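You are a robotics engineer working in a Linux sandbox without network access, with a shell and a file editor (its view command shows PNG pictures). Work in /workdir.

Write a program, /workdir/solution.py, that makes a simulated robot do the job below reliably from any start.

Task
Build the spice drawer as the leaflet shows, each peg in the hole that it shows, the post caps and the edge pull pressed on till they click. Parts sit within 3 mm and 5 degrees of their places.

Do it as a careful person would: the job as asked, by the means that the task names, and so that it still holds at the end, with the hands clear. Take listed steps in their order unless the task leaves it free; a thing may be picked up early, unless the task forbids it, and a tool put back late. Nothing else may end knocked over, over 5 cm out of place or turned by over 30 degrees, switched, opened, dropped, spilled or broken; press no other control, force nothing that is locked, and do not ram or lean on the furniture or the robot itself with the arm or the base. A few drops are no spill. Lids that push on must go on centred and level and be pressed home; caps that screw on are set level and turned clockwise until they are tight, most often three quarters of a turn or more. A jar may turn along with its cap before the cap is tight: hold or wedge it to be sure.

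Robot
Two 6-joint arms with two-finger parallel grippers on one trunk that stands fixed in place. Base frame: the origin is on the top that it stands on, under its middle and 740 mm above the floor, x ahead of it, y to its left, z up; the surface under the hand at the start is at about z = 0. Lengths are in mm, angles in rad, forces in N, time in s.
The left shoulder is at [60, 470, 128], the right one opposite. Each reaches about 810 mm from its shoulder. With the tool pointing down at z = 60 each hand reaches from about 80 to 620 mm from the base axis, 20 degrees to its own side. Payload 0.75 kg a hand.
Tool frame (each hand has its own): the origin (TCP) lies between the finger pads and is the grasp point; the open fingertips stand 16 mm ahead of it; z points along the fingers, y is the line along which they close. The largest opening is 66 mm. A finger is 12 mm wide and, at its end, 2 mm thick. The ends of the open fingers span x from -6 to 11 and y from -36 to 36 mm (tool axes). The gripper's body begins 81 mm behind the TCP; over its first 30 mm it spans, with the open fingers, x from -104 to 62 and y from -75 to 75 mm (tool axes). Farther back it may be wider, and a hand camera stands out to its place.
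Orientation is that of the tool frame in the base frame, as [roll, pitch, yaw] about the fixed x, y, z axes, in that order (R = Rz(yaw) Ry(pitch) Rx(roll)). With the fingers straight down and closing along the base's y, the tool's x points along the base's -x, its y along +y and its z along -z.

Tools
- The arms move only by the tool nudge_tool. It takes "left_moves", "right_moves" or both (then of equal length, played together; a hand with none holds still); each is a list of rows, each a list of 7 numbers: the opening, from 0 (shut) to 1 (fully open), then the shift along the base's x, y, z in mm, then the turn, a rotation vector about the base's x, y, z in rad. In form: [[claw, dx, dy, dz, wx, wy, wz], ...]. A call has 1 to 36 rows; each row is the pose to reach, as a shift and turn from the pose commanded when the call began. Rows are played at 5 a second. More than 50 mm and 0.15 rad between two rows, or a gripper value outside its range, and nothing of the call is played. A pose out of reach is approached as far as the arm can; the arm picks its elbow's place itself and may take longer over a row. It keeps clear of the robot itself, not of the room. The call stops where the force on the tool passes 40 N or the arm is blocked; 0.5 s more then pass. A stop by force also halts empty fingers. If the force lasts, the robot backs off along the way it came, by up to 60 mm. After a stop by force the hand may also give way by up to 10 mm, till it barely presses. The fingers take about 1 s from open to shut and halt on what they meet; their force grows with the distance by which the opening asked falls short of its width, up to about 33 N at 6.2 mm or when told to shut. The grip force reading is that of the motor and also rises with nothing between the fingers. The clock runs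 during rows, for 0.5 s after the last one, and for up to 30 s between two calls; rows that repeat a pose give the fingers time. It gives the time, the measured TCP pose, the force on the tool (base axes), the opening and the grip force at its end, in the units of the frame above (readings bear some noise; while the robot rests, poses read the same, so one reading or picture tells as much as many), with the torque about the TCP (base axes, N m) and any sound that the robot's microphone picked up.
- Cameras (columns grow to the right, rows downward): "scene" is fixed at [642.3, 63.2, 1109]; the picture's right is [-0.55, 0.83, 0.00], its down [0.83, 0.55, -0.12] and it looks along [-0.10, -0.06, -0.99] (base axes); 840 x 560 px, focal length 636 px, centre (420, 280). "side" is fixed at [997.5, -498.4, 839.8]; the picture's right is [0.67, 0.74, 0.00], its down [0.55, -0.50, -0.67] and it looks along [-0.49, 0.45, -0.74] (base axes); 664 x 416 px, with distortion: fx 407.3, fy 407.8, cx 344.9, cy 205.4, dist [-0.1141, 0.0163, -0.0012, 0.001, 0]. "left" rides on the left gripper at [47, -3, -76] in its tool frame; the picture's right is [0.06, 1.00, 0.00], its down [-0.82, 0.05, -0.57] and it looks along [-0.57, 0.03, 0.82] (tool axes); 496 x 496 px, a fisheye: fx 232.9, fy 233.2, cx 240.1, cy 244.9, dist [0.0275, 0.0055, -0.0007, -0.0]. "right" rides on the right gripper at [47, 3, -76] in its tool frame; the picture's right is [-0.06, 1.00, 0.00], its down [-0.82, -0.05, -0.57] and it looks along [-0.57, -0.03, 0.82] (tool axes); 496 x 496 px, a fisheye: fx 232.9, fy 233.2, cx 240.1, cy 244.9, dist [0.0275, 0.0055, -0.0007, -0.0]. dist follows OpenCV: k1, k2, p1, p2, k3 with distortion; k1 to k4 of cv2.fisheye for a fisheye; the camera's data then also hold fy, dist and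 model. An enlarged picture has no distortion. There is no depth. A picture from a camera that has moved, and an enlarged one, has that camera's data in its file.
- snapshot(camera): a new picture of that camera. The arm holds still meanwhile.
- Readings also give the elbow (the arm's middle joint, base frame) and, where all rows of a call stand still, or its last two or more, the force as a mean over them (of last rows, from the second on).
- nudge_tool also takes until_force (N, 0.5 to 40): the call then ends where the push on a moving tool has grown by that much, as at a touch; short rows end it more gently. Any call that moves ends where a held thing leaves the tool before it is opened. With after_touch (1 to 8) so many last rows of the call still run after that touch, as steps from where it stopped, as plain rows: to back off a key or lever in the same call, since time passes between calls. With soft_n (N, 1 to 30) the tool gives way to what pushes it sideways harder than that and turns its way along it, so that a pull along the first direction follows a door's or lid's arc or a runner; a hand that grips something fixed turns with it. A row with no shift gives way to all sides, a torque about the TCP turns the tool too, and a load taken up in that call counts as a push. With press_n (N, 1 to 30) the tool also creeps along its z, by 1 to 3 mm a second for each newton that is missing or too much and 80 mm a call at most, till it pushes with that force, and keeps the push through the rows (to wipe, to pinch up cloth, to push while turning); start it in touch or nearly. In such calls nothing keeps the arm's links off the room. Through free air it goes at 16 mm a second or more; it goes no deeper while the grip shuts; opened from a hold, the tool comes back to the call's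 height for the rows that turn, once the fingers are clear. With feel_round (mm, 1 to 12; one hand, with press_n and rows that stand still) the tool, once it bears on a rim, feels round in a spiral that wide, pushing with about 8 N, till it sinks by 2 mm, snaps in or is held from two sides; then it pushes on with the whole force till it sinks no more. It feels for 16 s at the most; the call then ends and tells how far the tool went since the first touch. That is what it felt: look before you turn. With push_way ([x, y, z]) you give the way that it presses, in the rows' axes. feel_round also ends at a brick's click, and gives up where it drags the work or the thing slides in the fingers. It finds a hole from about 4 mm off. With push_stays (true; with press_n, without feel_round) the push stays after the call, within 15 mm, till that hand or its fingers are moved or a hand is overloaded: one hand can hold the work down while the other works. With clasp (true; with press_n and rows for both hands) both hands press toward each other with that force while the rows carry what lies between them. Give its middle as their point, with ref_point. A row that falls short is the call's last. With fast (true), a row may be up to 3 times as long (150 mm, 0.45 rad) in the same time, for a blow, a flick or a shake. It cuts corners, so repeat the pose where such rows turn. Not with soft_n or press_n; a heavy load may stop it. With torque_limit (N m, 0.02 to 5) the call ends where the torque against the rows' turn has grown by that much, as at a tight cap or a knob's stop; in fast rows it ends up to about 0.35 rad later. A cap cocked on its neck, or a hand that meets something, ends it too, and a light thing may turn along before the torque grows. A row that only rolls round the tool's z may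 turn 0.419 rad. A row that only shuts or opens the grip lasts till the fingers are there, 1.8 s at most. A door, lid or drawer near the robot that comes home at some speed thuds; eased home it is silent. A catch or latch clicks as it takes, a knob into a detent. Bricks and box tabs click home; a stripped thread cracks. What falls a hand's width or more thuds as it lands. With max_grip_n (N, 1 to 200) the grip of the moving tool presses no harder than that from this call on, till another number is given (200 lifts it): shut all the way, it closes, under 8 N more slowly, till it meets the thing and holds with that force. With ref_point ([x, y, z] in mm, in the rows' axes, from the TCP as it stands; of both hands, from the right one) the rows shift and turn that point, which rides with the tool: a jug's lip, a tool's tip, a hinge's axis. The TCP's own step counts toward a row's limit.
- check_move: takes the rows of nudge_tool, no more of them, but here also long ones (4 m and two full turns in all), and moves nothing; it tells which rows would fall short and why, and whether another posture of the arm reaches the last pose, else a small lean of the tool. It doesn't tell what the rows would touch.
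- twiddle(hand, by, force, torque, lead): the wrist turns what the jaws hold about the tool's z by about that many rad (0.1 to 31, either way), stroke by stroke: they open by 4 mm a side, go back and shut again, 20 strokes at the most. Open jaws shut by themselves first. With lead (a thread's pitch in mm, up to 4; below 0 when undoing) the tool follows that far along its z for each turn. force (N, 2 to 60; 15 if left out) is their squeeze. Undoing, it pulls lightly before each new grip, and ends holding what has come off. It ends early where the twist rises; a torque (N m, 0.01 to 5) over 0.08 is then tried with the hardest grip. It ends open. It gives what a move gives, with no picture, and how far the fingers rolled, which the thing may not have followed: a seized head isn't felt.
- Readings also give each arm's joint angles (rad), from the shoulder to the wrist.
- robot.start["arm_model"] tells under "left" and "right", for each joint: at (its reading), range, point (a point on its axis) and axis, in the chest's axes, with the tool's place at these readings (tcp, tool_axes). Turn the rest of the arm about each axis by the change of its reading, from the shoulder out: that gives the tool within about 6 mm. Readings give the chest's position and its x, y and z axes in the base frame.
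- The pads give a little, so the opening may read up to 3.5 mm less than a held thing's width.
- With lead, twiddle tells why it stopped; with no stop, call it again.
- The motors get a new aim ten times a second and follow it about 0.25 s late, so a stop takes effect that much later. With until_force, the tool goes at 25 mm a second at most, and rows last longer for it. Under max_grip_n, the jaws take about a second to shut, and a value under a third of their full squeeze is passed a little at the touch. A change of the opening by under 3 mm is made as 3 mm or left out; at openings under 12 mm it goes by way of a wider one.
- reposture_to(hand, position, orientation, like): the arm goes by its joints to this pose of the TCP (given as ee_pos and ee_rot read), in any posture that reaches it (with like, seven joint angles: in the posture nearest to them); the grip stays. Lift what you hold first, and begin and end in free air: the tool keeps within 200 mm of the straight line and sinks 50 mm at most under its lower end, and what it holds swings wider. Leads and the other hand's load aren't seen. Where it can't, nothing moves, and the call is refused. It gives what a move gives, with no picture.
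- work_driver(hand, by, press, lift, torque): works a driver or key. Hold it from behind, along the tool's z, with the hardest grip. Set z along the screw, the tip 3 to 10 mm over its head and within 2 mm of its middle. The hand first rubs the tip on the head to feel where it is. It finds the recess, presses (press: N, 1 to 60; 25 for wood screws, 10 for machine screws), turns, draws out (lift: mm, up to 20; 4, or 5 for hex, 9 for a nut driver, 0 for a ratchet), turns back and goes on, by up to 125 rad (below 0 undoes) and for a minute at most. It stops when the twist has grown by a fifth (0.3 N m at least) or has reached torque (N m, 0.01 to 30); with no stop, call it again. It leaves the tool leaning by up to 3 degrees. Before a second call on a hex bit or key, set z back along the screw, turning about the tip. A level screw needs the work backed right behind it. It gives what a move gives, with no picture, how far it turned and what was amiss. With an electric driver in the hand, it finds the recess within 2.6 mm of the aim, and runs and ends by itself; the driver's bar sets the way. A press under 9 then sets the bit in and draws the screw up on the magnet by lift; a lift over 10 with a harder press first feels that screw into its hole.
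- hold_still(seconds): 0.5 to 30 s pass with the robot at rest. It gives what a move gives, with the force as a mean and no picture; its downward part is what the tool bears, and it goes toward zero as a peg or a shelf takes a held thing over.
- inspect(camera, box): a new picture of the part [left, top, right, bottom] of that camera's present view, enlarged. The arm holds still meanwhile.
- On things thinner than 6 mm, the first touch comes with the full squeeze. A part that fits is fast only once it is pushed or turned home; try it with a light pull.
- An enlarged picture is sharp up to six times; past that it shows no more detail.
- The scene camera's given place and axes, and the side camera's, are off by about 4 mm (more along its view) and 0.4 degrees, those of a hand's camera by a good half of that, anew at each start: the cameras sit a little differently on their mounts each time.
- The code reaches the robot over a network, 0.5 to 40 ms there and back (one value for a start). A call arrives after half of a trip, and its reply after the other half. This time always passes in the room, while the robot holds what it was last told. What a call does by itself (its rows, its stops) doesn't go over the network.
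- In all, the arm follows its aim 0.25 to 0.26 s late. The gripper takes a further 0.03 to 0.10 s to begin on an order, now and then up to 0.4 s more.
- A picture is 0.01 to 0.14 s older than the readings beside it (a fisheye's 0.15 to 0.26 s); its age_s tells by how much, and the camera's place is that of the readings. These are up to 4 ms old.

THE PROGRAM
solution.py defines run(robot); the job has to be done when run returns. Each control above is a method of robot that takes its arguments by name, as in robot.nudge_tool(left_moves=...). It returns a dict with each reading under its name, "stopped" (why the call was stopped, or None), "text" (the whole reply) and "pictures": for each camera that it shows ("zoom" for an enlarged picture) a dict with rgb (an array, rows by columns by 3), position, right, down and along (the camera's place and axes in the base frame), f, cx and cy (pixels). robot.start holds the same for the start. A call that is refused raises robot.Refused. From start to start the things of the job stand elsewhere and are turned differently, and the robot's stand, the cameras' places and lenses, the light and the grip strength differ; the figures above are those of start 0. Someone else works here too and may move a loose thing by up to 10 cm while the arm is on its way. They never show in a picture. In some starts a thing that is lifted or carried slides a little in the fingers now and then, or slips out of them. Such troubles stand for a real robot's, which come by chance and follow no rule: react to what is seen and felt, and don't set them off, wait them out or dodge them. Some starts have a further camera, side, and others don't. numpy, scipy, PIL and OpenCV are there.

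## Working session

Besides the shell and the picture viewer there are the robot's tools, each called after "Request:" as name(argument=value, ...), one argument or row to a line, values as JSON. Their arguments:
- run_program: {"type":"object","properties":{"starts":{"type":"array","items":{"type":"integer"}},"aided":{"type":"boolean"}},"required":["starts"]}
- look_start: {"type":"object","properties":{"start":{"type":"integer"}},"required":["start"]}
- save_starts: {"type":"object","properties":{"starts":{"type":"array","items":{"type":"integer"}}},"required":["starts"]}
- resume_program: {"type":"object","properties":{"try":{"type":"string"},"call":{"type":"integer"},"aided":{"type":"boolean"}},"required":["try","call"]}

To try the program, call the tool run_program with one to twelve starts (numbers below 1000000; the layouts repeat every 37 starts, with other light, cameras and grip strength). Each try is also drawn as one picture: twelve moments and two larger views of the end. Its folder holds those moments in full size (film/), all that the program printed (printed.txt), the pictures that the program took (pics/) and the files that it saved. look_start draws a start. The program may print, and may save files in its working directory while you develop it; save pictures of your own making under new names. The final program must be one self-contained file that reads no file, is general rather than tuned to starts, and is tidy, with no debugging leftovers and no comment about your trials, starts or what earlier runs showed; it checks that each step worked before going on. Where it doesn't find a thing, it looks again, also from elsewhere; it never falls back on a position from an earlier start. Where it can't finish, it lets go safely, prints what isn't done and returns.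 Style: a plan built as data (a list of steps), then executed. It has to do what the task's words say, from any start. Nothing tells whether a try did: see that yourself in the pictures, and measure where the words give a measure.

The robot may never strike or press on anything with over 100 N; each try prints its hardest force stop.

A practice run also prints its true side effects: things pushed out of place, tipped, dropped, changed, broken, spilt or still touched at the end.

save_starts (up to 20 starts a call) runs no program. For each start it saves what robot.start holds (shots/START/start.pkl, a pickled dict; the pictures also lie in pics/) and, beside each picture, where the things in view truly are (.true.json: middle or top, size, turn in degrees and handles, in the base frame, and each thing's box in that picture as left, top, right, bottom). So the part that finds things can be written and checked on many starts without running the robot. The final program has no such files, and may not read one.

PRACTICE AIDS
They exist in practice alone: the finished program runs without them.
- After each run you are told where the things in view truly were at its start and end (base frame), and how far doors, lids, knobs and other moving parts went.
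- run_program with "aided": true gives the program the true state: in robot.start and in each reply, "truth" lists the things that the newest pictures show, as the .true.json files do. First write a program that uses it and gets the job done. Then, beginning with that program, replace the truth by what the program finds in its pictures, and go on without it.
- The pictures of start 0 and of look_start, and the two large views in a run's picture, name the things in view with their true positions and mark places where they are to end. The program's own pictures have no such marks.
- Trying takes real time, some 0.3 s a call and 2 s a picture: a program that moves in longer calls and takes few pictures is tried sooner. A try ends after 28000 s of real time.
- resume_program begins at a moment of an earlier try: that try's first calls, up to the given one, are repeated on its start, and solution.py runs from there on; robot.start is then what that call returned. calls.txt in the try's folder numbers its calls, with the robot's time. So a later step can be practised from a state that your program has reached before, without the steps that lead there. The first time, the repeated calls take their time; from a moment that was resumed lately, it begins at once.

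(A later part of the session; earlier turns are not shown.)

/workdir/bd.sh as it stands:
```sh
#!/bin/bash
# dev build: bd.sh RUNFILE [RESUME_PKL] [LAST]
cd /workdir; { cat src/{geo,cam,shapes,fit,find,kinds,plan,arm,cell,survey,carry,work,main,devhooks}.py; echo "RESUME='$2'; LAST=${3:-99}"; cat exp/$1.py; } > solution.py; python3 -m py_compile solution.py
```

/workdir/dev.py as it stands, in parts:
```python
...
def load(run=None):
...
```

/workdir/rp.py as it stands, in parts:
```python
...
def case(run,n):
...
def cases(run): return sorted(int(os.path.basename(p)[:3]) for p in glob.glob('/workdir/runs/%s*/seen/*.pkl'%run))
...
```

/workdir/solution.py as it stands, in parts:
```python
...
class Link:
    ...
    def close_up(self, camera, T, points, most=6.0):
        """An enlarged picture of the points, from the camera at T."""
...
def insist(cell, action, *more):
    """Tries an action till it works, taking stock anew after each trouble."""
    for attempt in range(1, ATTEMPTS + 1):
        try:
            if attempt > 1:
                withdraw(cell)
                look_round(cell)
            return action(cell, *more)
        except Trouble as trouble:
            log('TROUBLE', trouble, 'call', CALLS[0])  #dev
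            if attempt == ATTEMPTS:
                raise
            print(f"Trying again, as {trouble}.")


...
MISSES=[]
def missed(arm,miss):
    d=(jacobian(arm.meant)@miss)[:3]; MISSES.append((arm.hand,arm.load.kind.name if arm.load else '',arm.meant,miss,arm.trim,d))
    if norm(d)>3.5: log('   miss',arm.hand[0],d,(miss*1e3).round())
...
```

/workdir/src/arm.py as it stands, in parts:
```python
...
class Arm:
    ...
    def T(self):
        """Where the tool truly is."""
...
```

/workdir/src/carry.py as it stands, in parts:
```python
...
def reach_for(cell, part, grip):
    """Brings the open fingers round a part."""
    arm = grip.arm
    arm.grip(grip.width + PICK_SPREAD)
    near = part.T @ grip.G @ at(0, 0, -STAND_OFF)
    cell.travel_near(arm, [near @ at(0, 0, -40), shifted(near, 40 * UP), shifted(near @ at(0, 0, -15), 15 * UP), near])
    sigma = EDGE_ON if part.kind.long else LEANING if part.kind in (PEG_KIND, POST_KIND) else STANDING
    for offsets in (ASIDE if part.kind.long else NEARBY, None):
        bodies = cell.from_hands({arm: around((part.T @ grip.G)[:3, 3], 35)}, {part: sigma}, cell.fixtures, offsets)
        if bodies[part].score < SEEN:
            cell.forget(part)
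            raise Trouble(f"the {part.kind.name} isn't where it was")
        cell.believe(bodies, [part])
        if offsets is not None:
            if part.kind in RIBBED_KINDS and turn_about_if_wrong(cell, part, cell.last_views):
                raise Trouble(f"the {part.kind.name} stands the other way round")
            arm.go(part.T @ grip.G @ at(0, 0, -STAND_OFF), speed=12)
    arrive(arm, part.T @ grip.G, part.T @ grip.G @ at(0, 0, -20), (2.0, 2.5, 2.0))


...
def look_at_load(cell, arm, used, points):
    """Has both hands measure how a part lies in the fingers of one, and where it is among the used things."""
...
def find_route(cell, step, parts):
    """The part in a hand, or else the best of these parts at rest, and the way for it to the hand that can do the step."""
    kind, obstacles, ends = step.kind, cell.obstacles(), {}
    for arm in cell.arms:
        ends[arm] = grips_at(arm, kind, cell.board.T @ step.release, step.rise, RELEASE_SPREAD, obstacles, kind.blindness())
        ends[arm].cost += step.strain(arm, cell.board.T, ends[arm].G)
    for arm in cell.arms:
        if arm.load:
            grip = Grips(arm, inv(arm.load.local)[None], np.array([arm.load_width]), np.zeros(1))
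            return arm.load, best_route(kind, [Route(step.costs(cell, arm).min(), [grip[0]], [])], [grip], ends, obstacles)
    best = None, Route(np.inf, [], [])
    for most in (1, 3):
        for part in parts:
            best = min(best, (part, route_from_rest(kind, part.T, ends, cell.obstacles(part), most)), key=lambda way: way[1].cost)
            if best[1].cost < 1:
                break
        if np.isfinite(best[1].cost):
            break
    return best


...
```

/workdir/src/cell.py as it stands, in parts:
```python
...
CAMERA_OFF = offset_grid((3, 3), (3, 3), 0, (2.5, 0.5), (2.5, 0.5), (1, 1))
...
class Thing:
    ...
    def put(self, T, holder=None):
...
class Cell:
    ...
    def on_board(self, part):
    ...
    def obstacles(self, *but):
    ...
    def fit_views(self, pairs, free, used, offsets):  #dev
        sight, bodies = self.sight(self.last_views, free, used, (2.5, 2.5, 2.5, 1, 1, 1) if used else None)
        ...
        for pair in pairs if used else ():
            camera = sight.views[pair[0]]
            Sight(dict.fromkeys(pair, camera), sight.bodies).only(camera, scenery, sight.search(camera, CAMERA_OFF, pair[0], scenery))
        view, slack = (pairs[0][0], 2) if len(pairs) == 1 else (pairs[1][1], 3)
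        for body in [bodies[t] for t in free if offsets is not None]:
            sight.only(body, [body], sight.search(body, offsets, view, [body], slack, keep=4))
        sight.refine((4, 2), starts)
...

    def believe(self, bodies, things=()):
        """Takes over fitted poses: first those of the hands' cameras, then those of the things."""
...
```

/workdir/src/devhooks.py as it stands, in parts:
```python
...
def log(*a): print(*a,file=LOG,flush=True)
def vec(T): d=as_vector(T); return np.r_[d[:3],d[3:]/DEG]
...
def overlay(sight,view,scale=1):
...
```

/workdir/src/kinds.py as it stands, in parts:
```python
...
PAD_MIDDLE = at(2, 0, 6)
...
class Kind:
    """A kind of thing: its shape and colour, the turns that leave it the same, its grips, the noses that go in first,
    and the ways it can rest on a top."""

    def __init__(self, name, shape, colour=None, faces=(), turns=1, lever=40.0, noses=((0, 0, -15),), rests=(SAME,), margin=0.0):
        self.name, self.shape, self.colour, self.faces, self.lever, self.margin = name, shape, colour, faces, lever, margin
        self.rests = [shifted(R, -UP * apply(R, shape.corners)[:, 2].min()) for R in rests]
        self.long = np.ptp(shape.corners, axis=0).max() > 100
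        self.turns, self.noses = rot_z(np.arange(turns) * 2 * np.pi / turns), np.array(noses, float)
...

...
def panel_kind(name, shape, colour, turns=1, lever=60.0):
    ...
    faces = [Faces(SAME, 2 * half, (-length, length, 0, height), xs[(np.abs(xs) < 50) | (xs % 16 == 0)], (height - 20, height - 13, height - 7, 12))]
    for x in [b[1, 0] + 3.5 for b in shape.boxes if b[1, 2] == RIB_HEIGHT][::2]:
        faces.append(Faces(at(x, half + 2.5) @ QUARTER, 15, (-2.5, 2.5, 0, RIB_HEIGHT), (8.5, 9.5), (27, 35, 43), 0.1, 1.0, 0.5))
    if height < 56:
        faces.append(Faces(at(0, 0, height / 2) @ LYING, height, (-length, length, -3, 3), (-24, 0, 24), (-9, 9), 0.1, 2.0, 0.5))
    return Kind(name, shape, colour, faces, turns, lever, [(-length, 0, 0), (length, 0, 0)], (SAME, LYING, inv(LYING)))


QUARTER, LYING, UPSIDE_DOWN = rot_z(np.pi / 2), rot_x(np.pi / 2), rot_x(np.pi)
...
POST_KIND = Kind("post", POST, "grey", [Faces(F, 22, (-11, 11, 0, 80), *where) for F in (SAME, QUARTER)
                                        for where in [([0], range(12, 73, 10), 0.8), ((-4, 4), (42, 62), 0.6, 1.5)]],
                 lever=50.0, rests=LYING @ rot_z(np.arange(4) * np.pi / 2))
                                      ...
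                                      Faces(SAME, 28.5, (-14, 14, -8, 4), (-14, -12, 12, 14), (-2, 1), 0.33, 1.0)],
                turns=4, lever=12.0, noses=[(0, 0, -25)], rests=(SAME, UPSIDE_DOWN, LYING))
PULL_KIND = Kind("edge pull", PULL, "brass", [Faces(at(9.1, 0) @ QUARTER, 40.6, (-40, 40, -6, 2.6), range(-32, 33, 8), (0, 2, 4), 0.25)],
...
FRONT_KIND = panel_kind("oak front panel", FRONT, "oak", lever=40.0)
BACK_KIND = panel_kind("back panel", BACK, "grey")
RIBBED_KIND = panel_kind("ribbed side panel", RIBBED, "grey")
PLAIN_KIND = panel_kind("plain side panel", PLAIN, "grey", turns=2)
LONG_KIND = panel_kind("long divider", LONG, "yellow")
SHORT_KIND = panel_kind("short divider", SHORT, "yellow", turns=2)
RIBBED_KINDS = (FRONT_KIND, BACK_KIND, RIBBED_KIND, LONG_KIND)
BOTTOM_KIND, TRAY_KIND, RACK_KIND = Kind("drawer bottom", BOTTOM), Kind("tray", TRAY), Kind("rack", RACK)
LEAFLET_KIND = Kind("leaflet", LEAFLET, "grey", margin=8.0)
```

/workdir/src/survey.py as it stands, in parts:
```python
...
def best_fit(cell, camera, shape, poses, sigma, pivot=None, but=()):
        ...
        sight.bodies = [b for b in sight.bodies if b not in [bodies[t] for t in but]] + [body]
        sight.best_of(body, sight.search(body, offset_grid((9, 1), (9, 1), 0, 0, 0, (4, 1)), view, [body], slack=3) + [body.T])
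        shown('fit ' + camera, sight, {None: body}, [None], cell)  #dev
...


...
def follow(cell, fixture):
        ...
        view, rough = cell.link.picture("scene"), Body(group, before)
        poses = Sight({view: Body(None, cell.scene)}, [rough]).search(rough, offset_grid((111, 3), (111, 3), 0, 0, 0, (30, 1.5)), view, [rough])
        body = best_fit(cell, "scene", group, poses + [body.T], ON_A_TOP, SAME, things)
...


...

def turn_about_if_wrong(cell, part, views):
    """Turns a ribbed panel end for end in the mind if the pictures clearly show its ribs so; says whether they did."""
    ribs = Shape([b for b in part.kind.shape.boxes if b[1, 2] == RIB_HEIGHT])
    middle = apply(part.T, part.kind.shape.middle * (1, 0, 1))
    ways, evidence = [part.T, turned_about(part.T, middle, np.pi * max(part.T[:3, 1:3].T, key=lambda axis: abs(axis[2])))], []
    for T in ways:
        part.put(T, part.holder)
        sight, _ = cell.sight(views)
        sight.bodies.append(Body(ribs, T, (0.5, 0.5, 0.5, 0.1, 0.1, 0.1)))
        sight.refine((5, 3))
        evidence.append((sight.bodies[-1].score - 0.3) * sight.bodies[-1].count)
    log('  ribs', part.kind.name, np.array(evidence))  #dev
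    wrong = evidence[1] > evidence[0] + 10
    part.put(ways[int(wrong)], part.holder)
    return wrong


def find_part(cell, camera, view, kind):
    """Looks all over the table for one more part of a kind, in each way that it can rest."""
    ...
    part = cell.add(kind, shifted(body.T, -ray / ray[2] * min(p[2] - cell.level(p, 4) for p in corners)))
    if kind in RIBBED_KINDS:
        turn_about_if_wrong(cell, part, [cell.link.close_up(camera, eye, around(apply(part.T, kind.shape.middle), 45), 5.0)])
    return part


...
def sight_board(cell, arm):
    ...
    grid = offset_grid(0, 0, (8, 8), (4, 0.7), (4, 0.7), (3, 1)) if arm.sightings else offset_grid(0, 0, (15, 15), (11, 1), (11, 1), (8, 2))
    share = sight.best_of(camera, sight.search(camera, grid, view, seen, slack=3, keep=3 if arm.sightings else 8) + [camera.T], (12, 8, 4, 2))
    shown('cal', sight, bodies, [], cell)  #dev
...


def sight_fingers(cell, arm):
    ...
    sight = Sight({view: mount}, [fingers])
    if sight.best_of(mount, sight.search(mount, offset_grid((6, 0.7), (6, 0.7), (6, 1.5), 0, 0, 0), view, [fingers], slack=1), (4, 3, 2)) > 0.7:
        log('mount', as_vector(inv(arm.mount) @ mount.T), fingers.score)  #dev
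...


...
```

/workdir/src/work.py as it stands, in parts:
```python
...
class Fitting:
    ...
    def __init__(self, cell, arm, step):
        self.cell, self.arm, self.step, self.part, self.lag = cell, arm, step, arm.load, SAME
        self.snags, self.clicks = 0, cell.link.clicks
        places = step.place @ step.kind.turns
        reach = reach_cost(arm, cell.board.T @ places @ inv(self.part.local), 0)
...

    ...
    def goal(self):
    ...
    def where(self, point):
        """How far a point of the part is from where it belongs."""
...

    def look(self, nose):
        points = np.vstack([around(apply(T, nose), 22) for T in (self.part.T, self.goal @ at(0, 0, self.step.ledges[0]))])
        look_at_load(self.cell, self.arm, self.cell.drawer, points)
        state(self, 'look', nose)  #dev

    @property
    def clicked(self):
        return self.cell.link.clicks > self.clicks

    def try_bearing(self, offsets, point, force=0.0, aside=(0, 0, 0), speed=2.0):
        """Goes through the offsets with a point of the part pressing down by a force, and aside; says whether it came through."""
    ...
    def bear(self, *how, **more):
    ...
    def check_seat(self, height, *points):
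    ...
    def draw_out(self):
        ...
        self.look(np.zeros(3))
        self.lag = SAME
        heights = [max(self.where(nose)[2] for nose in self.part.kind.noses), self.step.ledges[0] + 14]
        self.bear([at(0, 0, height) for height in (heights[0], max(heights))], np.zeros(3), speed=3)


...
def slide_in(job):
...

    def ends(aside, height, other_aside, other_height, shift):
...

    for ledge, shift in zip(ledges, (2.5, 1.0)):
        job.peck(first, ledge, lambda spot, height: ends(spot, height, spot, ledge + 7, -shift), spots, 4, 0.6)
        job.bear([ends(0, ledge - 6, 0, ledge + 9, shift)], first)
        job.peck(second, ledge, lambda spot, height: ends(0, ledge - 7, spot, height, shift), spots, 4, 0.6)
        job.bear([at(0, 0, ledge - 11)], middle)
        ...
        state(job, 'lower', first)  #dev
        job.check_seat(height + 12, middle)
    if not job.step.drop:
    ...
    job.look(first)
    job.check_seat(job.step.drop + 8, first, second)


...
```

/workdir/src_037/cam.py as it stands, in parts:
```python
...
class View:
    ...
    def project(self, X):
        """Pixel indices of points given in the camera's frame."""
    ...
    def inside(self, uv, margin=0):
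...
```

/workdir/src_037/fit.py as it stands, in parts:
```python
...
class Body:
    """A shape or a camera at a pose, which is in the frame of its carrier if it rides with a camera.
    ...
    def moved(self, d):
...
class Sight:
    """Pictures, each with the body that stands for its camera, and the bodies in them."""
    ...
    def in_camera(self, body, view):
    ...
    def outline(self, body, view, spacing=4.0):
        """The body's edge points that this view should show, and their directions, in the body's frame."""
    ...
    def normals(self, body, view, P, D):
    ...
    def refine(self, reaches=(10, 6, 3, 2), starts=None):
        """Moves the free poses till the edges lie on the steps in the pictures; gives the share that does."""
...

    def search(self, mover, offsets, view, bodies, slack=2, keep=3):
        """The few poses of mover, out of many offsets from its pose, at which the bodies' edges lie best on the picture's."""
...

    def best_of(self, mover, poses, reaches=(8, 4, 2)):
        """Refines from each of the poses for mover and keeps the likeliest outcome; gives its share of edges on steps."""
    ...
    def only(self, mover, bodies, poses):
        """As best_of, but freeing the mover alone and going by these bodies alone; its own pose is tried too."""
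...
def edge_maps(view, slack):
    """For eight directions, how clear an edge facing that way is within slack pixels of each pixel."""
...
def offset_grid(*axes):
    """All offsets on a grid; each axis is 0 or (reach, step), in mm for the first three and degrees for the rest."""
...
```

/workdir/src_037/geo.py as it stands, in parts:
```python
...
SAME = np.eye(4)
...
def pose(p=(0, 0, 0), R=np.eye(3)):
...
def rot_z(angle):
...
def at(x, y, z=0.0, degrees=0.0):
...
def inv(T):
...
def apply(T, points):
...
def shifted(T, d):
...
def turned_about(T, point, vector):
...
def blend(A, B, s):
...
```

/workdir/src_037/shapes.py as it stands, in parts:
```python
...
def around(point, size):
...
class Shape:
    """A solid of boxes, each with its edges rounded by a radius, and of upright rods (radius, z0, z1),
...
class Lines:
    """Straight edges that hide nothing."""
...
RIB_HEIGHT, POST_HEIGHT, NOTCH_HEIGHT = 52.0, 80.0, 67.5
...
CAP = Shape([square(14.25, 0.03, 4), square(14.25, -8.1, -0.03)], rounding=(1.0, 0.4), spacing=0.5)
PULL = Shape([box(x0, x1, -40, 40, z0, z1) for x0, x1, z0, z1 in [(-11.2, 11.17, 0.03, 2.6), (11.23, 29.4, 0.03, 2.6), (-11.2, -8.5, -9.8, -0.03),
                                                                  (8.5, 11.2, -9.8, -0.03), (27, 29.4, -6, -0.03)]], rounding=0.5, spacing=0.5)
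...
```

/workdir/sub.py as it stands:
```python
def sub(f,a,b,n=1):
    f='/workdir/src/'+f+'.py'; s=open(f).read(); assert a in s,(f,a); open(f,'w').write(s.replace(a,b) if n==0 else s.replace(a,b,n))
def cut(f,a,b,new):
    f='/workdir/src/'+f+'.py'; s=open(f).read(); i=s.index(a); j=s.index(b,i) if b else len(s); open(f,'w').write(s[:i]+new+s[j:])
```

```bash
cd /workdir && cp -r src src_040 && cat > e1.py <<'EOF'
from sub import *
cut('fit','    def search(self','    def best_of','''    def search(self, mover, offsets, views, bodies, slack=2, keep=3):
        """The few poses of mover, out of many offsets from its pose, at which the bodies' edges lie best on the pictures'."""
        score, flows, count = np.zeros(len(offsets)), [], 0
        for view in views:
            X, _, n = map(np.vstack, zip(*[self.normals(body, view, *self.outline(body, view, 6.0)) for body in bodies]))
            if len(X) < 8:
                continue
            some = np.linspace(0, len(X) - 1, min(len(X), 260)).astype(int)
            bins, maps = np.round(np.arctan2(n[some, 1], n[some, 0]) / (np.pi / 8)).astype(int) % 8, edge_maps(view, slack)
            F = self.in_camera(mover, view) @ mover.pivot
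            moves = pose(offsets[:, :3], Rotation.from_rotvec(offsets[:, 3:]).as_matrix())
            moves = F @ (inv(moves) if mover is self.views[view] else moves) @ inv(F)
            pixels = np.concatenate([view.project(X[some] @ M[:, :3, :3].transpose(0, 2, 1) + M[:, None, :3, 3]).round().astype(np.int32)
                                     for M in np.array_split(moves, 1 + len(moves) // 1500)])
            value = maps[bins, np.clip(pixels[..., 1], 0, view.height - 1), np.clip(pixels[..., 0], 0, view.width - 1)]
            score += np.where(view.inside(pixels), value, 0.15).sum(1)
            flows.append(pixels[:, ::10])
        if not flows:
            return []
        score *= 1 - 0.08 * ((offsets / np.maximum(np.abs(offsets).max(0), 1e-9)) ** 2).max(1)
        found, flows = [], np.concatenate(flows, 1)
        for i in np.argsort(-score)[:300]:
            if len(found) < keep and all(np.abs(flows[i] - flows[j]).max() > 3 * slack + 2 for j in found):
                found.append(i)
        return [mover.moved(offsets[i]) for i in found]

''')
sub('fit','score, flows, count = np.zeros(len(offsets)), [], 0','score, flows = np.zeros(len(offsets)), []')
sub('cell','CAMERA_OFF, pair[0], scenery','CAMERA_OFF, pair[:1], scenery')
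sub('cell','offsets, view, [body], slack','offsets, [view], [body], slack')
sub('survey','(4, 1)), view, [body]','(4, 1)), [view], [body]')
sub('survey','(30, 1.5)), view, [rough]','(30, 1.5)), [view], [rough]')
sub('survey','grid, view, seen','grid, [view], seen')
sub('survey','0, 0, 0), view, [fingers]','0, 0, 0), [view], [fingers]')
EOF
./py e1.py; grep -n "search(" src/*.py | cut -c1-170
cat > t2.py <<'EOF'
from rp import *
import time
run=sys.argv[1]; a,b=int(sys.argv[2]),int(sys.argv[3]); mem={}
WOB={POST_KIND:((0.3,0.3,0.2,2,2,1),offset_grid(0,0,0,(5,.5),(5,.5),0))}
for k in (FRONT_KIND,BACK_KIND,RIBBED_KIND,PLAIN_KIND,LONG_KIND,SHORT_KIND): WOB[k]=((1,0.4,0.2,2,0.1,0.15),offset_grid(0,0,0,(5,.5),0,0))
def fit_views(self,pairs,free,used,offsets):
    wob={t:WOB[t.kind][0] for t in used if t.fitted and t.kind in WOB and t not in free}
    sight, bodies = self.sight(self.last_views, free|wob, used, (2.5, 2.5, 2.5, 1, 1, 1) if used else None)
    biases = {bodies[arm.hand]: arm.bias for arm in self.arms if arm.hand in bodies}
    starts = [inv(biases.get(b, SAME)) @ b.T for b in sight.free]
    for t in wob:
        i=sight.free.index(bodies[t]); starts[i]=blend(starts[i],self.board.T@t.seat,0.3)
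    scenery = [b for b in sight.bodies if b.used and b.carrier is None]
    for pair in pairs if used else ():
        camera = sight.views[pair[0]]
        Sight(dict.fromkeys(pair, camera), sight.bodies).only(camera, scenery, sight.search(camera, CAMERA_OFF, pair[:1], scenery))
    for t in wob:
        bodies[t].T=(sight.search(bodies[t],WOB[t.kind][1],self.last_views,[bodies[t]],2,1)+[bodies[t].T])[0]
    view, slack = (pairs[0][0], 2) if len(pairs) == 1 else (pairs[1][1], 3)
    for body in [bodies[t] for t in free if offsets is not None]:
        sight.only(body, [body], sight.search(body, offsets, [view], [body], slack, keep=4))
    sight.refine((6,4, 2), starts)
    return sight,bodies,wob
for n in cases(run):
    if not a<=n<=b: continue
    cell,pairs,free,used,off=case(run,n)
    if len(pairs)<2 or not used: continue
    for t in cell.drawer:
        t.seat=t.local; key=(t.kind.name,tuple(t.local[:2,3].round()))
        t.key=key
        if key in mem: t.local=mem[key]
    t0=time.time(); sight,bodies,wob=fit_views(cell,pairs,free,used,off); dt=time.time()-t0
    out=[]
    for t in wob:
        B=bodies[t]; L=inv(cell.board.T)@B.T; mem[t.key]=L; top=np.array([0,0,70.])
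        d=apply(L,top)-apply(t.seat,top); out.append('%s%s %4.1f %4.1f %.2f'%(t.kind.name[0:2],''.join('+' if v>0 else '-' for v in t.seat[:2,3]) if t.kind is POST_KIND else '',d[0],d[1],B.score))
    p=list(free)[0]
    print(n,'%.1fs'%dt,vec(inv(cell.board.T)@bodies[p].placed)[:3],'bd %.2f'%bodies[cell.board].score,'|'.join(out))
    cv2.imwrite('/tmp/seen/t%03d.jpg'%n,np.hstack([overlay(sight,v,1.3) for v in sight.views]))
EOF
./py t2.py 040_start53 236 264
```

```text
src/cell.py:206:            Sight(dict.fromkeys(pair, camera), sight.bodies).only(camera, scenery, sight.search(camera, CAMERA_OFF, pair[:1], scenery))
src/cell.py:209:            sight.only(body, [body], sight.search(body, offsets, [view], [body], slack, keep=4))
src/fit.py:136:    def search(self, mover, offsets, views, bodies, slack=2, keep=3):
src/survey.py:63:        sight.best_of(body, sight.search(body, offset_grid((9, 1), (9, 1), 0, 0, 0, (4, 1)), [view], [body], slack=3) + [body.T])
src/survey.py:89:        poses = Sight({view: Body(None, cell.scene)}, [rough]).search(rough, offset_grid((111, 3), (111, 3), 0, 0, 0, (30, 1.5)), [view], [rough])
src/survey.py:191:    share = sight.best_of(camera, sight.search(camera, grid, [view], seen, slack=3, keep=3 if arm.sightings else 8) + [camera.T], (12, 8, 4, 2))
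src/survey.py:205:    if sight.best_of(mount, sight.search(mount, offset_grid((6, 0.7), (6, 0.7), (6, 1.5), 0, 0, 0), [view], [fingers], slack=1), (4, 3, 2)) > 0.7:
236 3.6s [-5.2 -0.4 68.6] bd 0.73 ba -0.8  0.5 0.71|ri -0.2 -1.4 0.78|pl -0.0 -0.1 0.90|oa -0.3 -0.6 0.73|po-+ -1.3 -0.1 0.67|po--  0.2 -0.5 0.82|po++ -0.1  0.1 0.85|po+-  2.3  2.8 0.57
237 3.7s [-2.4  0.9 66.3] bd 0.61 ba -1.1  0.1 0.70|ri -0.1 -1.4 0.80|pl -0.1 -0.1 0.93|oa -0.2 -0.5 0.81|po-+ -1.4 -0.2 0.68|po--  0.2 -0.8 0.81|po++  0.2  0.1 0.82|po+-  2.3  3.5 0.54
238 3.5s [ 1.5  0.8 65.3] bd 0.67 ba -0.7  0.6 0.72|ri -0.3 -0.7 0.80|pl -0.2 -0.1 0.92|oa  3.6 -0.0 0.79|po-+ -1.4 -0.3 0.69|po-- -0.3 -0.7 0.77|po++  3.2  0.1 0.81|po+-  3.0 -0.5 0.83
239 3.9s [-1.2  0.2 59.8] bd 0.76 ba -0.6  0.5 0.73|ri -0.2 -1.1 0.80|pl -0.1 -0.1 0.91|oa  0.6 -0.6 0.75|po-+ -1.5 -0.0 0.99|po-- -0.4 -0.9 0.76|po++  0.5  0.3 0.81|po+-  3.8  2.6 0.60
240 3.6s [-0.5 -0.1 57.6] bd 0.77 ba -0.3  0.8 0.73|ri -0.1 -0.8 0.80|pl -0.0  0.0 0.91|oa  1.7 -0.6 0.74|po-+ -1.2 -0.1 1.00|po-- -0.5 -1.2 0.76|po++  1.5  0.3 0.76|po+-  4.8  3.7 0.55
241 3.9s [-2.7  1.  58.6] bd 0.72 ba -0.3  1.3 0.72|ri  0.1 -0.7 0.83|pl -0.0 -0.2 0.87|oa  0.1 -0.5 0.74|po-+ -1.3 -0.0 1.00|po-- -1.5 -1.2 0.78|po++  0.4  0.3 0.79|po+-  5.9  4.7 0.52
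242 3.9s [-2.7 -0.1 47.8] bd 0.74 ba -1.1  0.3 0.72|ri  0.0 -1.5 0.81|pl -0.0 -0.1 0.92|oa  0.5 -0.0 0.72|po-+ -1.1  0.2 1.00|po-- -1.9 -1.4 0.84|po++  0.7  0.2 0.75|po+-  4.9  3.9 0.55
243 3.8s [-1.7 -0.9 44.7] bd 0.63 ba -1.5 -0.3 0.73|ri -0.6 -2.8 0.79|pl  0.1 -0.1 0.94|oa  2.2 -0.1 0.76|po-+ -1.3  0.1 0.70|po-- -1.7 -1.2 0.81|po++  2.2  0.1 0.76|po+-  4.6  3.6 0.54
244 3.5s [-0.5 -0.2 46.4] bd 0.64 ba -1.5  0.3 0.74|ri -0.5 -3.0 0.84|pl  0.1 -0.2 0.95|oa  2.0 -0.1 0.75|po-+ -1.4  0.0 0.69|po-- -1.6 -1.3 0.83|po++  1.9  0.2 0.79|po+-  4.2  3.1 0.52
245 3.8s [-2.1  0.6 41.4] bd 0.71 ba -1.8  0.3 0.72|ri -0.5 -2.8 0.81|pl  0.1 -0.2 0.88|oa  0.3 -0.2 0.70|po-+ -1.2  0.3 1.00|po-- -1.4 -1.2 0.34|po++  0.7  0.1 0.78|po+-  4.3  3.1 0.54
246 3.8s [-0.9  0.6 10.6] bd 0.72 ba -0.7  0.2 0.68|ri  0.0 -3.3 0.78|pl  0.1 -1.2 0.91|oa  0.5  0.0 0.73|po-+ -1.5 -0.4 0.96|po-- -3.8  0.9 0.47|po++  0.6 -0.4 0.76|po+- -0.1  1.0 0.74
247 3.9s [-1.8 -0.5 -0.4] bd 0.67 ba -1.0  0.6 0.62|ri -0.6 -2.3 0.74|pl  0.2 -0.4 0.94|oa  0.7 -0.3 0.79|po-+ -1.7 -0.3 0.83|po-- -6.8  1.9 0.64|po++  0.3  0.1 0.80|po+-  0.7 -2.0 0.77
252 3.6s [-34.9 -63.3 108.1] bd 0.71 ba -0.4  1.7 0.62|ri  0.1 -5.5 0.65|pl  0.2  0.3 0.83|lo  0.9  0.4 0.73|oa  0.5 -1.1 0.81|po-+ -1.7  0.3 0.82|po-- -0.7 -0.4 0.86|po++  0.6  0.4 0.78|po+-  0.5 -1.4 0.00
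253 4.3s [-36.  -61.   75.1] bd 0.74 ba -0.0  1.9 0.73|ri -0.6 -0.3 0.76|pl  0.1  0.3 0.85|lo  0.9  0.8 0.83|oa  0.4 -0.6 0.84|po-+ -2.3  0.1 0.68|po-- -0.2 -0.2 0.81|po++ -0.5 -0.3 0.66|po+-  1.1  0.1 0.82
254 4.3s [-33.5 -62.7  72.8] bd 0.68 ba  0.1  2.4 0.79|ri -0.5 -0.7 0.72|pl  0.1 -0.3 0.82|lo  1.0  0.5 0.78|oa  0.2 -0.3 0.81|po-+ -3.4 -0.4 0.62|po-- -0.0 -0.6 0.82|po++ -0.5 -1.0 0.73|po+-  0.7 -0.2 0.80
255 3.9s [-35.9 -65.7  68. ] bd 0.71 ba -0.0  2.6 0.78|ri -0.5 -1.6 0.77|pl -0.0 -0.2 0.81|lo  1.2  0.6 0.71|oa -0.1 -0.0 0.80|po-+ -1.3 -0.5 0.84|po-- -0.4 -1.2 0.81|po++ -0.4 -0.7 0.68|po+-  0.4 -1.5 0.74
256 3.8s [-35.2 -65.6  63.6] bd 0.68 ba  0.0  1.7 0.72|ri -0.8 -2.8 0.81|pl -0.0 -0.3 0.89|lo  1.3  0.5 0.71|oa -0.3 -0.4 0.77|po-+ -0.3 -0.3 0.89|po-- -1.1 -2.2 0.77|po++  0.0 -0.7 0.67|po+-  0.2 -2.7 0.74
257 3.8s [-34.7 -65.7  58.5] bd 0.86 ba  0.1  0.5 0.81|ri -0.8 -3.5 0.81|pl -0.0 -0.6 0.93|lo  0.9  0.3 0.81|oa -0.1 -0.6 0.80|po-+ -0.2 -0.2 1.00|po-- -0.1 -3.7 0.78|po++  0.1 -1.1 0.73|po+-  0.2 -3.1 0.73
258 3.8s [-33.4 -67.4  57.1] bd 0.85 ba  0.1  0.2 0.83|ri -0.8 -3.8 0.81|pl -0.0 -0.6 0.86|lo  1.1  0.3 0.79|oa -0.1 -0.6 0.81|po-+ -0.5 -0.1 0.76|po-- -0.0 -3.8 0.82|po++  0.3 -0.7 0.71|po+-  0.6 -3.2 0.75
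259 3.9s [-33.  -62.2  54. ] bd 0.78 ba  0.9 -0.1 0.78|ri -0.1  1.1 0.64|pl -0.0 -0.5 0.88|lo  0.5  0.3 0.68|oa -0.7 -0.3 0.76|po-+  0.1  0.0 0.82|po--  0.8 -4.3 0.50|po++  0.0 -0.9 0.70|po+-  0.7 -2.3 0.69
260 3.8s [-34.7 -63.   50.8] bd 0.75 ba  0.7  0.2 0.77|ri  0.4 -0.6 0.62|pl -0.0 -0.0 0.85|lo  1.0  0.5 0.73|oa -0.1 -0.3 0.74|po-+ -0.1  0.0 1.00|po-- -1.8  0.2 0.67|po++ -0.5 -0.7 0.71|po+-  1.5 -3.3 0.71
261 3.6s [-33.7 -65.3  44.8] bd 0.77 ba  0.5  1.1 0.80|ri  1.1 -1.5 0.52|pl  0.0 -0.1 0.88|lo  1.4  1.0 0.70|oa  0.1 -0.4 0.74|po-+ -0.6 -0.0 0.99|po-- -2.2 -0.5 0.69|po++ -0.6 -0.8 0.69|po+-  1.8 -4.2 0.71
262 3.7s [-33.2 -66.   43. ] bd 0.81 ba  0.8  0.8 0.83|ri  1.6 -3.2 0.54|pl  0.0  0.1 0.88|lo  1.8  0.6 0.82|oa  0.3 -0.9 0.78|po-+ -0.3 -0.0 1.00|po-- -0.9 -2.5 0.63|po++ -0.4 -0.7 0.70|po+-  0.2 -3.6 0.72
263 4.1s [-32.9 -62.8  19.7] bd 0.82 ba  0.6  0.1 0.83|ri  0.8 -4.3 0.52|pl  0.0 -0.3 0.92|lo  1.9  0.9 0.82|oa  0.3 -1.4 0.77|po-+ -0.7 -0.0 0.99|po-- -1.4 -2.9 0.54|po++ -0.2 -0.8 0.71|po+-  1.9 -6.2 0.71
264 4.4s [-33.2 -66.6  18.8] bd 0.80 ba -0.2 -0.1 0.77|ri  0.9 -4.1 0.55|pl  0.0 -0.7 0.90|lo  1.1  0.9 0.73|oa  0.4 -0.8 0.76|po-+ -1.4 -0.2 0.99|po-- -1.6 -3.1 0.75|po++ -0.1 -0.6 0.61|po+-  1.9 -5.3 0.59
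```

```bash
cd /workdir && cat > t3.py <<'EOF'
import re,glob,sys
for f in sorted(glob.glob('runs/038*/log.txt')+glob.glob('runs/040*/log.txt')):
    s=open(f).read(); out=[]
    for m in re.finditer(r'^STEP (\d+) the (\w+) \w*.*?(?=^STEP|\Z)',s,re.S|re.M):
        t=m.group(0)
        L=[l for l in t.split('\n')]
        idx=[i for i,l in enumerate(L) if l.startswith('   lower')]
        if not idx: continue
        z=lambda l:float(l.split('[')[1].split(']')[0].split()[2])
        nxt=[l for l in L[idx[-1]:] if l.startswith('   look')]
        out.append('%s %.0f/%.0f'%(m.group(2)[:2],z(L[idx[-1]]),z(nxt[0]) if nxt else 99))
    print(f[5:16],' '.join(out))
EOF
./py t3.py
```

```text
038_start53 ri 1/2 pl 2/1 oa 3/2 ba 0/0 lo 9/7 sh 8/8 sh 13/13
038_start54 ri 0/1 pl 2/-2 oa 0/-1 ba -0/2 lo 10/9 sh 10/10 sh 12/12
038_start55 ri -0/1 pl 1/0 oa 3/2 ba 0/-2 lo 13/14 sh 9/8 sh 16/15
038_start56 
038_start57 ri 1/2 pl 2/1 oa 3/2 ba -0/1 lo 11/13 sh 9/9 sh 10/10
038_start58 
038_start59 ri 1/1 pl 1/-0
038_start60 ri 0/1 pl 1/1 oa 2/1 ba 0/-0 lo 10/10 sh 7/3 sh 10/10
038_start61 ri 0/1 pl 2/-0 oa 4/4 ba 1/1
038_start62 ri 0/2 pl 1/1 oa 6/7 ba -0/-0 lo 9/9 sh 10/10 sh 10/9
038_start63 ri 1/2 pl 1/-0 oa 3/3
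038_start64 ri 1/1 pl 0/-0 oa 8/5 ba 0/-0 lo 10/44
040_start53 ri 1/1 pl 2/1 oa 1/-2 ba 1/-1 lo 12/12 sh 20/16
040_start55 ri 0/1 pl 2/1 oa 2/-1 ba -0/-0 lo 11/10 sh 12/12 sh 11/11
```

```bash
cd /workdir && cat > e1.py <<'EOF'
from sub import *
sub('work','''        self.snags, self.clicks = 0, cell.link.clicks
''','''        self.snags, self.clicks, self.engaged = 0, cell.link.clicks, False
''')
sub('work','''    def look(self, nose):
        points = np.vstack([around(apply(T, nose), 22) for T in (self.part.T, self.goal @ at(0, 0, self.step.ledges[0]))])
        look_at_load(self.cell, self.arm, self.cell.drawer, points)
''','''    def look(self, nose):
        """Measures the offset anew; but not along a panel that is engaged, as what it touches then leans with it."""
        points = np.vstack([around(apply(T, nose), 22) for T in (self.part.T, self.goal @ at(0, 0, self.step.ledges[0]))])
        held = apply(inv(self.part.local), PAD_MIDDLE[:3, 3])
        before = self.where(held)
        look_at_load(self.cell, self.arm, self.cell.drawer, points)
        if self.engaged:
            log('   held back %.1f' % (before - self.where(held))[0])  #dev
            self.arm.bias = shifted(self.arm.bias, self.goal[:3, 0] * (before - self.where(held))[0])
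''')
sub('work','''        self.lag = SAME
        heights = [max(self.where(nose)[2] for nose in self.part.kind.noses), self.step.ledges[0] + 14]
        self.bear([at(0, 0, height) for height in (heights[0], max(heights))], np.zeros(3), speed=3)
''','''        self.lag, self.engaged = SAME, False
        heights = [max(self.where(nose)[2] for nose in self.part.kind.noses), self.step.ledges[0] + 14]
        self.bear([at(0, 0, height) for height in (heights[0], max(heights))], np.zeros(3), speed=3)
''')
sub('work','''zip(ledges, (2.5, 1.0)):''','''zip(ledges, (2.2, 1.0)):''')
sub('work','''        job.bear([ends(0, ledge - 6, 0, ledge + 9, shift)], first)
''','''        job.engaged = True
        job.bear([ends(0, ledge - 6, 0, ledge + 9, shift)], first)
''')
sub('work','job.check_seat(height + 12, middle)','job.check_seat(height + 9, middle)')
sub('work','job.check_seat(job.step.drop + 8, first, second)','job.check_seat(job.step.drop + 6.5, first, second)')
sub('carry','kind, obstacles, ends = step.kind, cell.obstacles(), {}','kind, obstacles, ends = step.kind, cell.obstacles(*[part for part in parts if cell.on_board(part)]), {}')
# marks
sub('kinds','''    """A kind of thing: its shape and colour, the turns that leave it the same, its grips, the noses that go in first,
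    and the ways it can rest on a top."""

    def __init__(self, name, shape, colour=None, faces=(), turns=1, lever=40.0, noses=((0, 0, -15),), rests=(SAME,), margin=0.0):
        self.name, self.shape, self.colour, self.faces, self.lever, self.margin = name, shape, colour, faces, lever, margin
''','''    """A kind of thing: its shape and colour, the turns that leave it the same, its grips, the noses that go in first,
    the ways it can rest on a top, and the marks that tell one of its faces from the opposite one."""

    def __init__(self, name, shape, colour=None, faces=(), turns=1, lever=40.0, noses=((0, 0, -15),), rests=(SAME,), marks=None, margin=0.0):
        self.name, self.shape, self.colour, self.faces = name, shape, colour, faces
        self.lever, self.marks, self.margin = lever, marks, margin
''')
sub('kinds','''    for x in [b[1, 0] + 3.5 for b in shape.boxes if b[1, 2] == RIB_HEIGHT][::2]:
''','''    ribs = [b for b in shape.boxes if b[1, 2] == RIB_HEIGHT]
    for x in [rib[1, 0] + 3.5 for rib in ribs[::2]]:
''')
sub('kinds','(SAME, LYING, inv(LYING)))','(SAME, LYING, inv(LYING)), Shape(ribs) if ribs else None)')
sub('kinds','rests=(SAME, UPSIDE_DOWN, LYING))','rests=(SAME, LYING, UPSIDE_DOWN), marks=CAP_HOLLOW)')
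sub('kinds','RIBBED_KINDS = (FRONT_KIND, BACK_KIND, RIBBED_KIND, LONG_KIND)\n','')
sub('shapes','''PULL = Shape(''','''CAP_HOLLOW = Lines([[apply(rot_z(k * np.pi / 2), (x, 11.5, -8.15)) for x in (-10, 10)] for k in range(4)])
PULL = Shape(''')
cut('survey','def turn_about_if_wrong','def find_part','''def turn_about_if_wrong(cell, part, views):
    """Turns a part about in the mind if the pictures clearly show its marks so; says whether they did."""
    middle, axes = apply(part.T, part.kind.shape.middle * (1, 0, 1)), part.T[:3, [1, 2] if part.kind.long else [0, 1]].T
    ways, evidence = [part.T, turned_about(part.T, middle, np.pi * max(axes, key=lambda axis: abs(axis[2])))], []
    for T in ways:
        part.put(T, part.holder)
        sight, _ = cell.sight(views)
        sight.bodies.append(Body(part.kind.marks, T, (0.5, 0.5, 0.5, 0.1, 0.1, 0.1)))
        sight.refine((5, 3))
        evidence.append((sight.bodies[-1].score - 0.3) * sight.bodies[-1].count)
    log('  marks', part.kind.name, np.array(evidence))  #dev
    wrong = evidence[1] > evidence[0] + 10
    part.put(ways[int(wrong)], part.holder)
    return wrong


''')
sub('survey','    if kind in RIBBED_KINDS:\n','    if kind.marks:\n')
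sub('carry','part.kind in RIBBED_KINDS and turn','part.kind.marks and turn')
EOF
./py e1.py; cat > t4.py <<'EOF'
from rp import *
for run in sys.argv[1:]:
  for n in cases(run):
    d=pickle.load(open(glob.glob('runs/%s/seen/%03d.pkl'%(run,n))[0],'rb'))
    if len(d['views'])>2 or not d['free'] or d['things'][list(d['free'])[0]][0]!='cap' or d['offsets']!='NEARBY': continue
    cell,pairs,free,used,off=case(run,n); p=list(free)[0]
    b=cell.fit_views(pairs,free,used,off); cell.believe(b,[p])
    print(run,n,'%.2f'%b[p].score,round(p.T[2,2],1),turn_about_if_wrong(cell,p,cell.last_views),open('/tmp/devlog.txt').read().split('\n')[-2])
EOF
./py t4.py 040_start53 040_start55 038_start54 038_start62
```

```text
040_start53 36 0.71 1.0 False   marks cap [-0.  -2.6]
040_start53 39 0.76 1.0 True   marks cap [-0.  11.1]
040_start53 42 0.72 1.0 False   marks cap [-0. -0.]
040_start53 45 0.79 1.0 False   marks cap [-0. -0.]
040_start55 36 0.72 1.0 False   marks cap [-0.  4.]
040_start55 39 0.85 1.0 False   marks cap [ -0.  -17.2]
040_start55 42 0.71 1.0 False   marks cap [-0.   3.9]
040_start55 45 0.81 1.0 False   marks cap [-0. -0.]
040_start55 271 0.68 1.0 False   marks cap [-0.   8.7]
040_start55 278 0.80 1.0 False   marks cap [-0.   3.8]
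040_start55 285 0.79 1.0 False   marks cap [-0.  -3.6]
040_start55 292 0.79 1.0 False   marks cap [ -0.  -10.5]
038_start54 320 0.81 1.0 False   marks cap [ -0.  -16.9]
038_start54 330 0.67 1.0 False   marks cap [-0.   9.9]
038_start54 338 0.80 1.0 False   marks cap [-0.   6.6]
038_start54 351 0.62 1.0 False   marks cap [ -0.  -11.8]
038_start54 368 0.82 1.0 False   marks cap [ -0.  -21.9]
038_start62 359 0.81 1.0 False   marks cap [ -0.  -19.1]
038_start62 372 0.80 1.0 False   marks cap [ -0.  -20.2]
038_start62 382 0.72 1.0 False   marks cap [-0.   4.9]
038_start62 390 0.79 1.0 False   marks cap [-0.  -8.9]
```

```bash
cd /workdir && cat > e1.py <<'EOF'
from sub import *
sub('survey','(sight.bodies[-1].score - 0.3) *','(sight.bodies[-1].score - (0.3 if part.kind.long else 0.5)) *')
sub('devhooks','''def missed(''','''def tripped(cell):
    SHOT[0]+=1
    try: cv2.imwrite('%s/%03d.jpg'%(PICDIR,SHOT[0]),cell.link.close_up('scene',cell.scene,around((450,0,0),260)).rgb[...,::-1]); log('  #%d at the trouble'%SHOT[0])
    except Exception as e: log(e)
def missed(''')
sub('main','''            log('TROUBLE', trouble, 'call', CALLS[0])  #dev
''','''            log('TROUBLE', trouble, 'call', CALLS[0])  #dev
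            tripped(cell)  #dev
''')
EOF
./py e1.py; ./bd.sh run "" 99; python3 -m pyflakes solution.py 2>/dev/null | head
```

```text
(no output)
```

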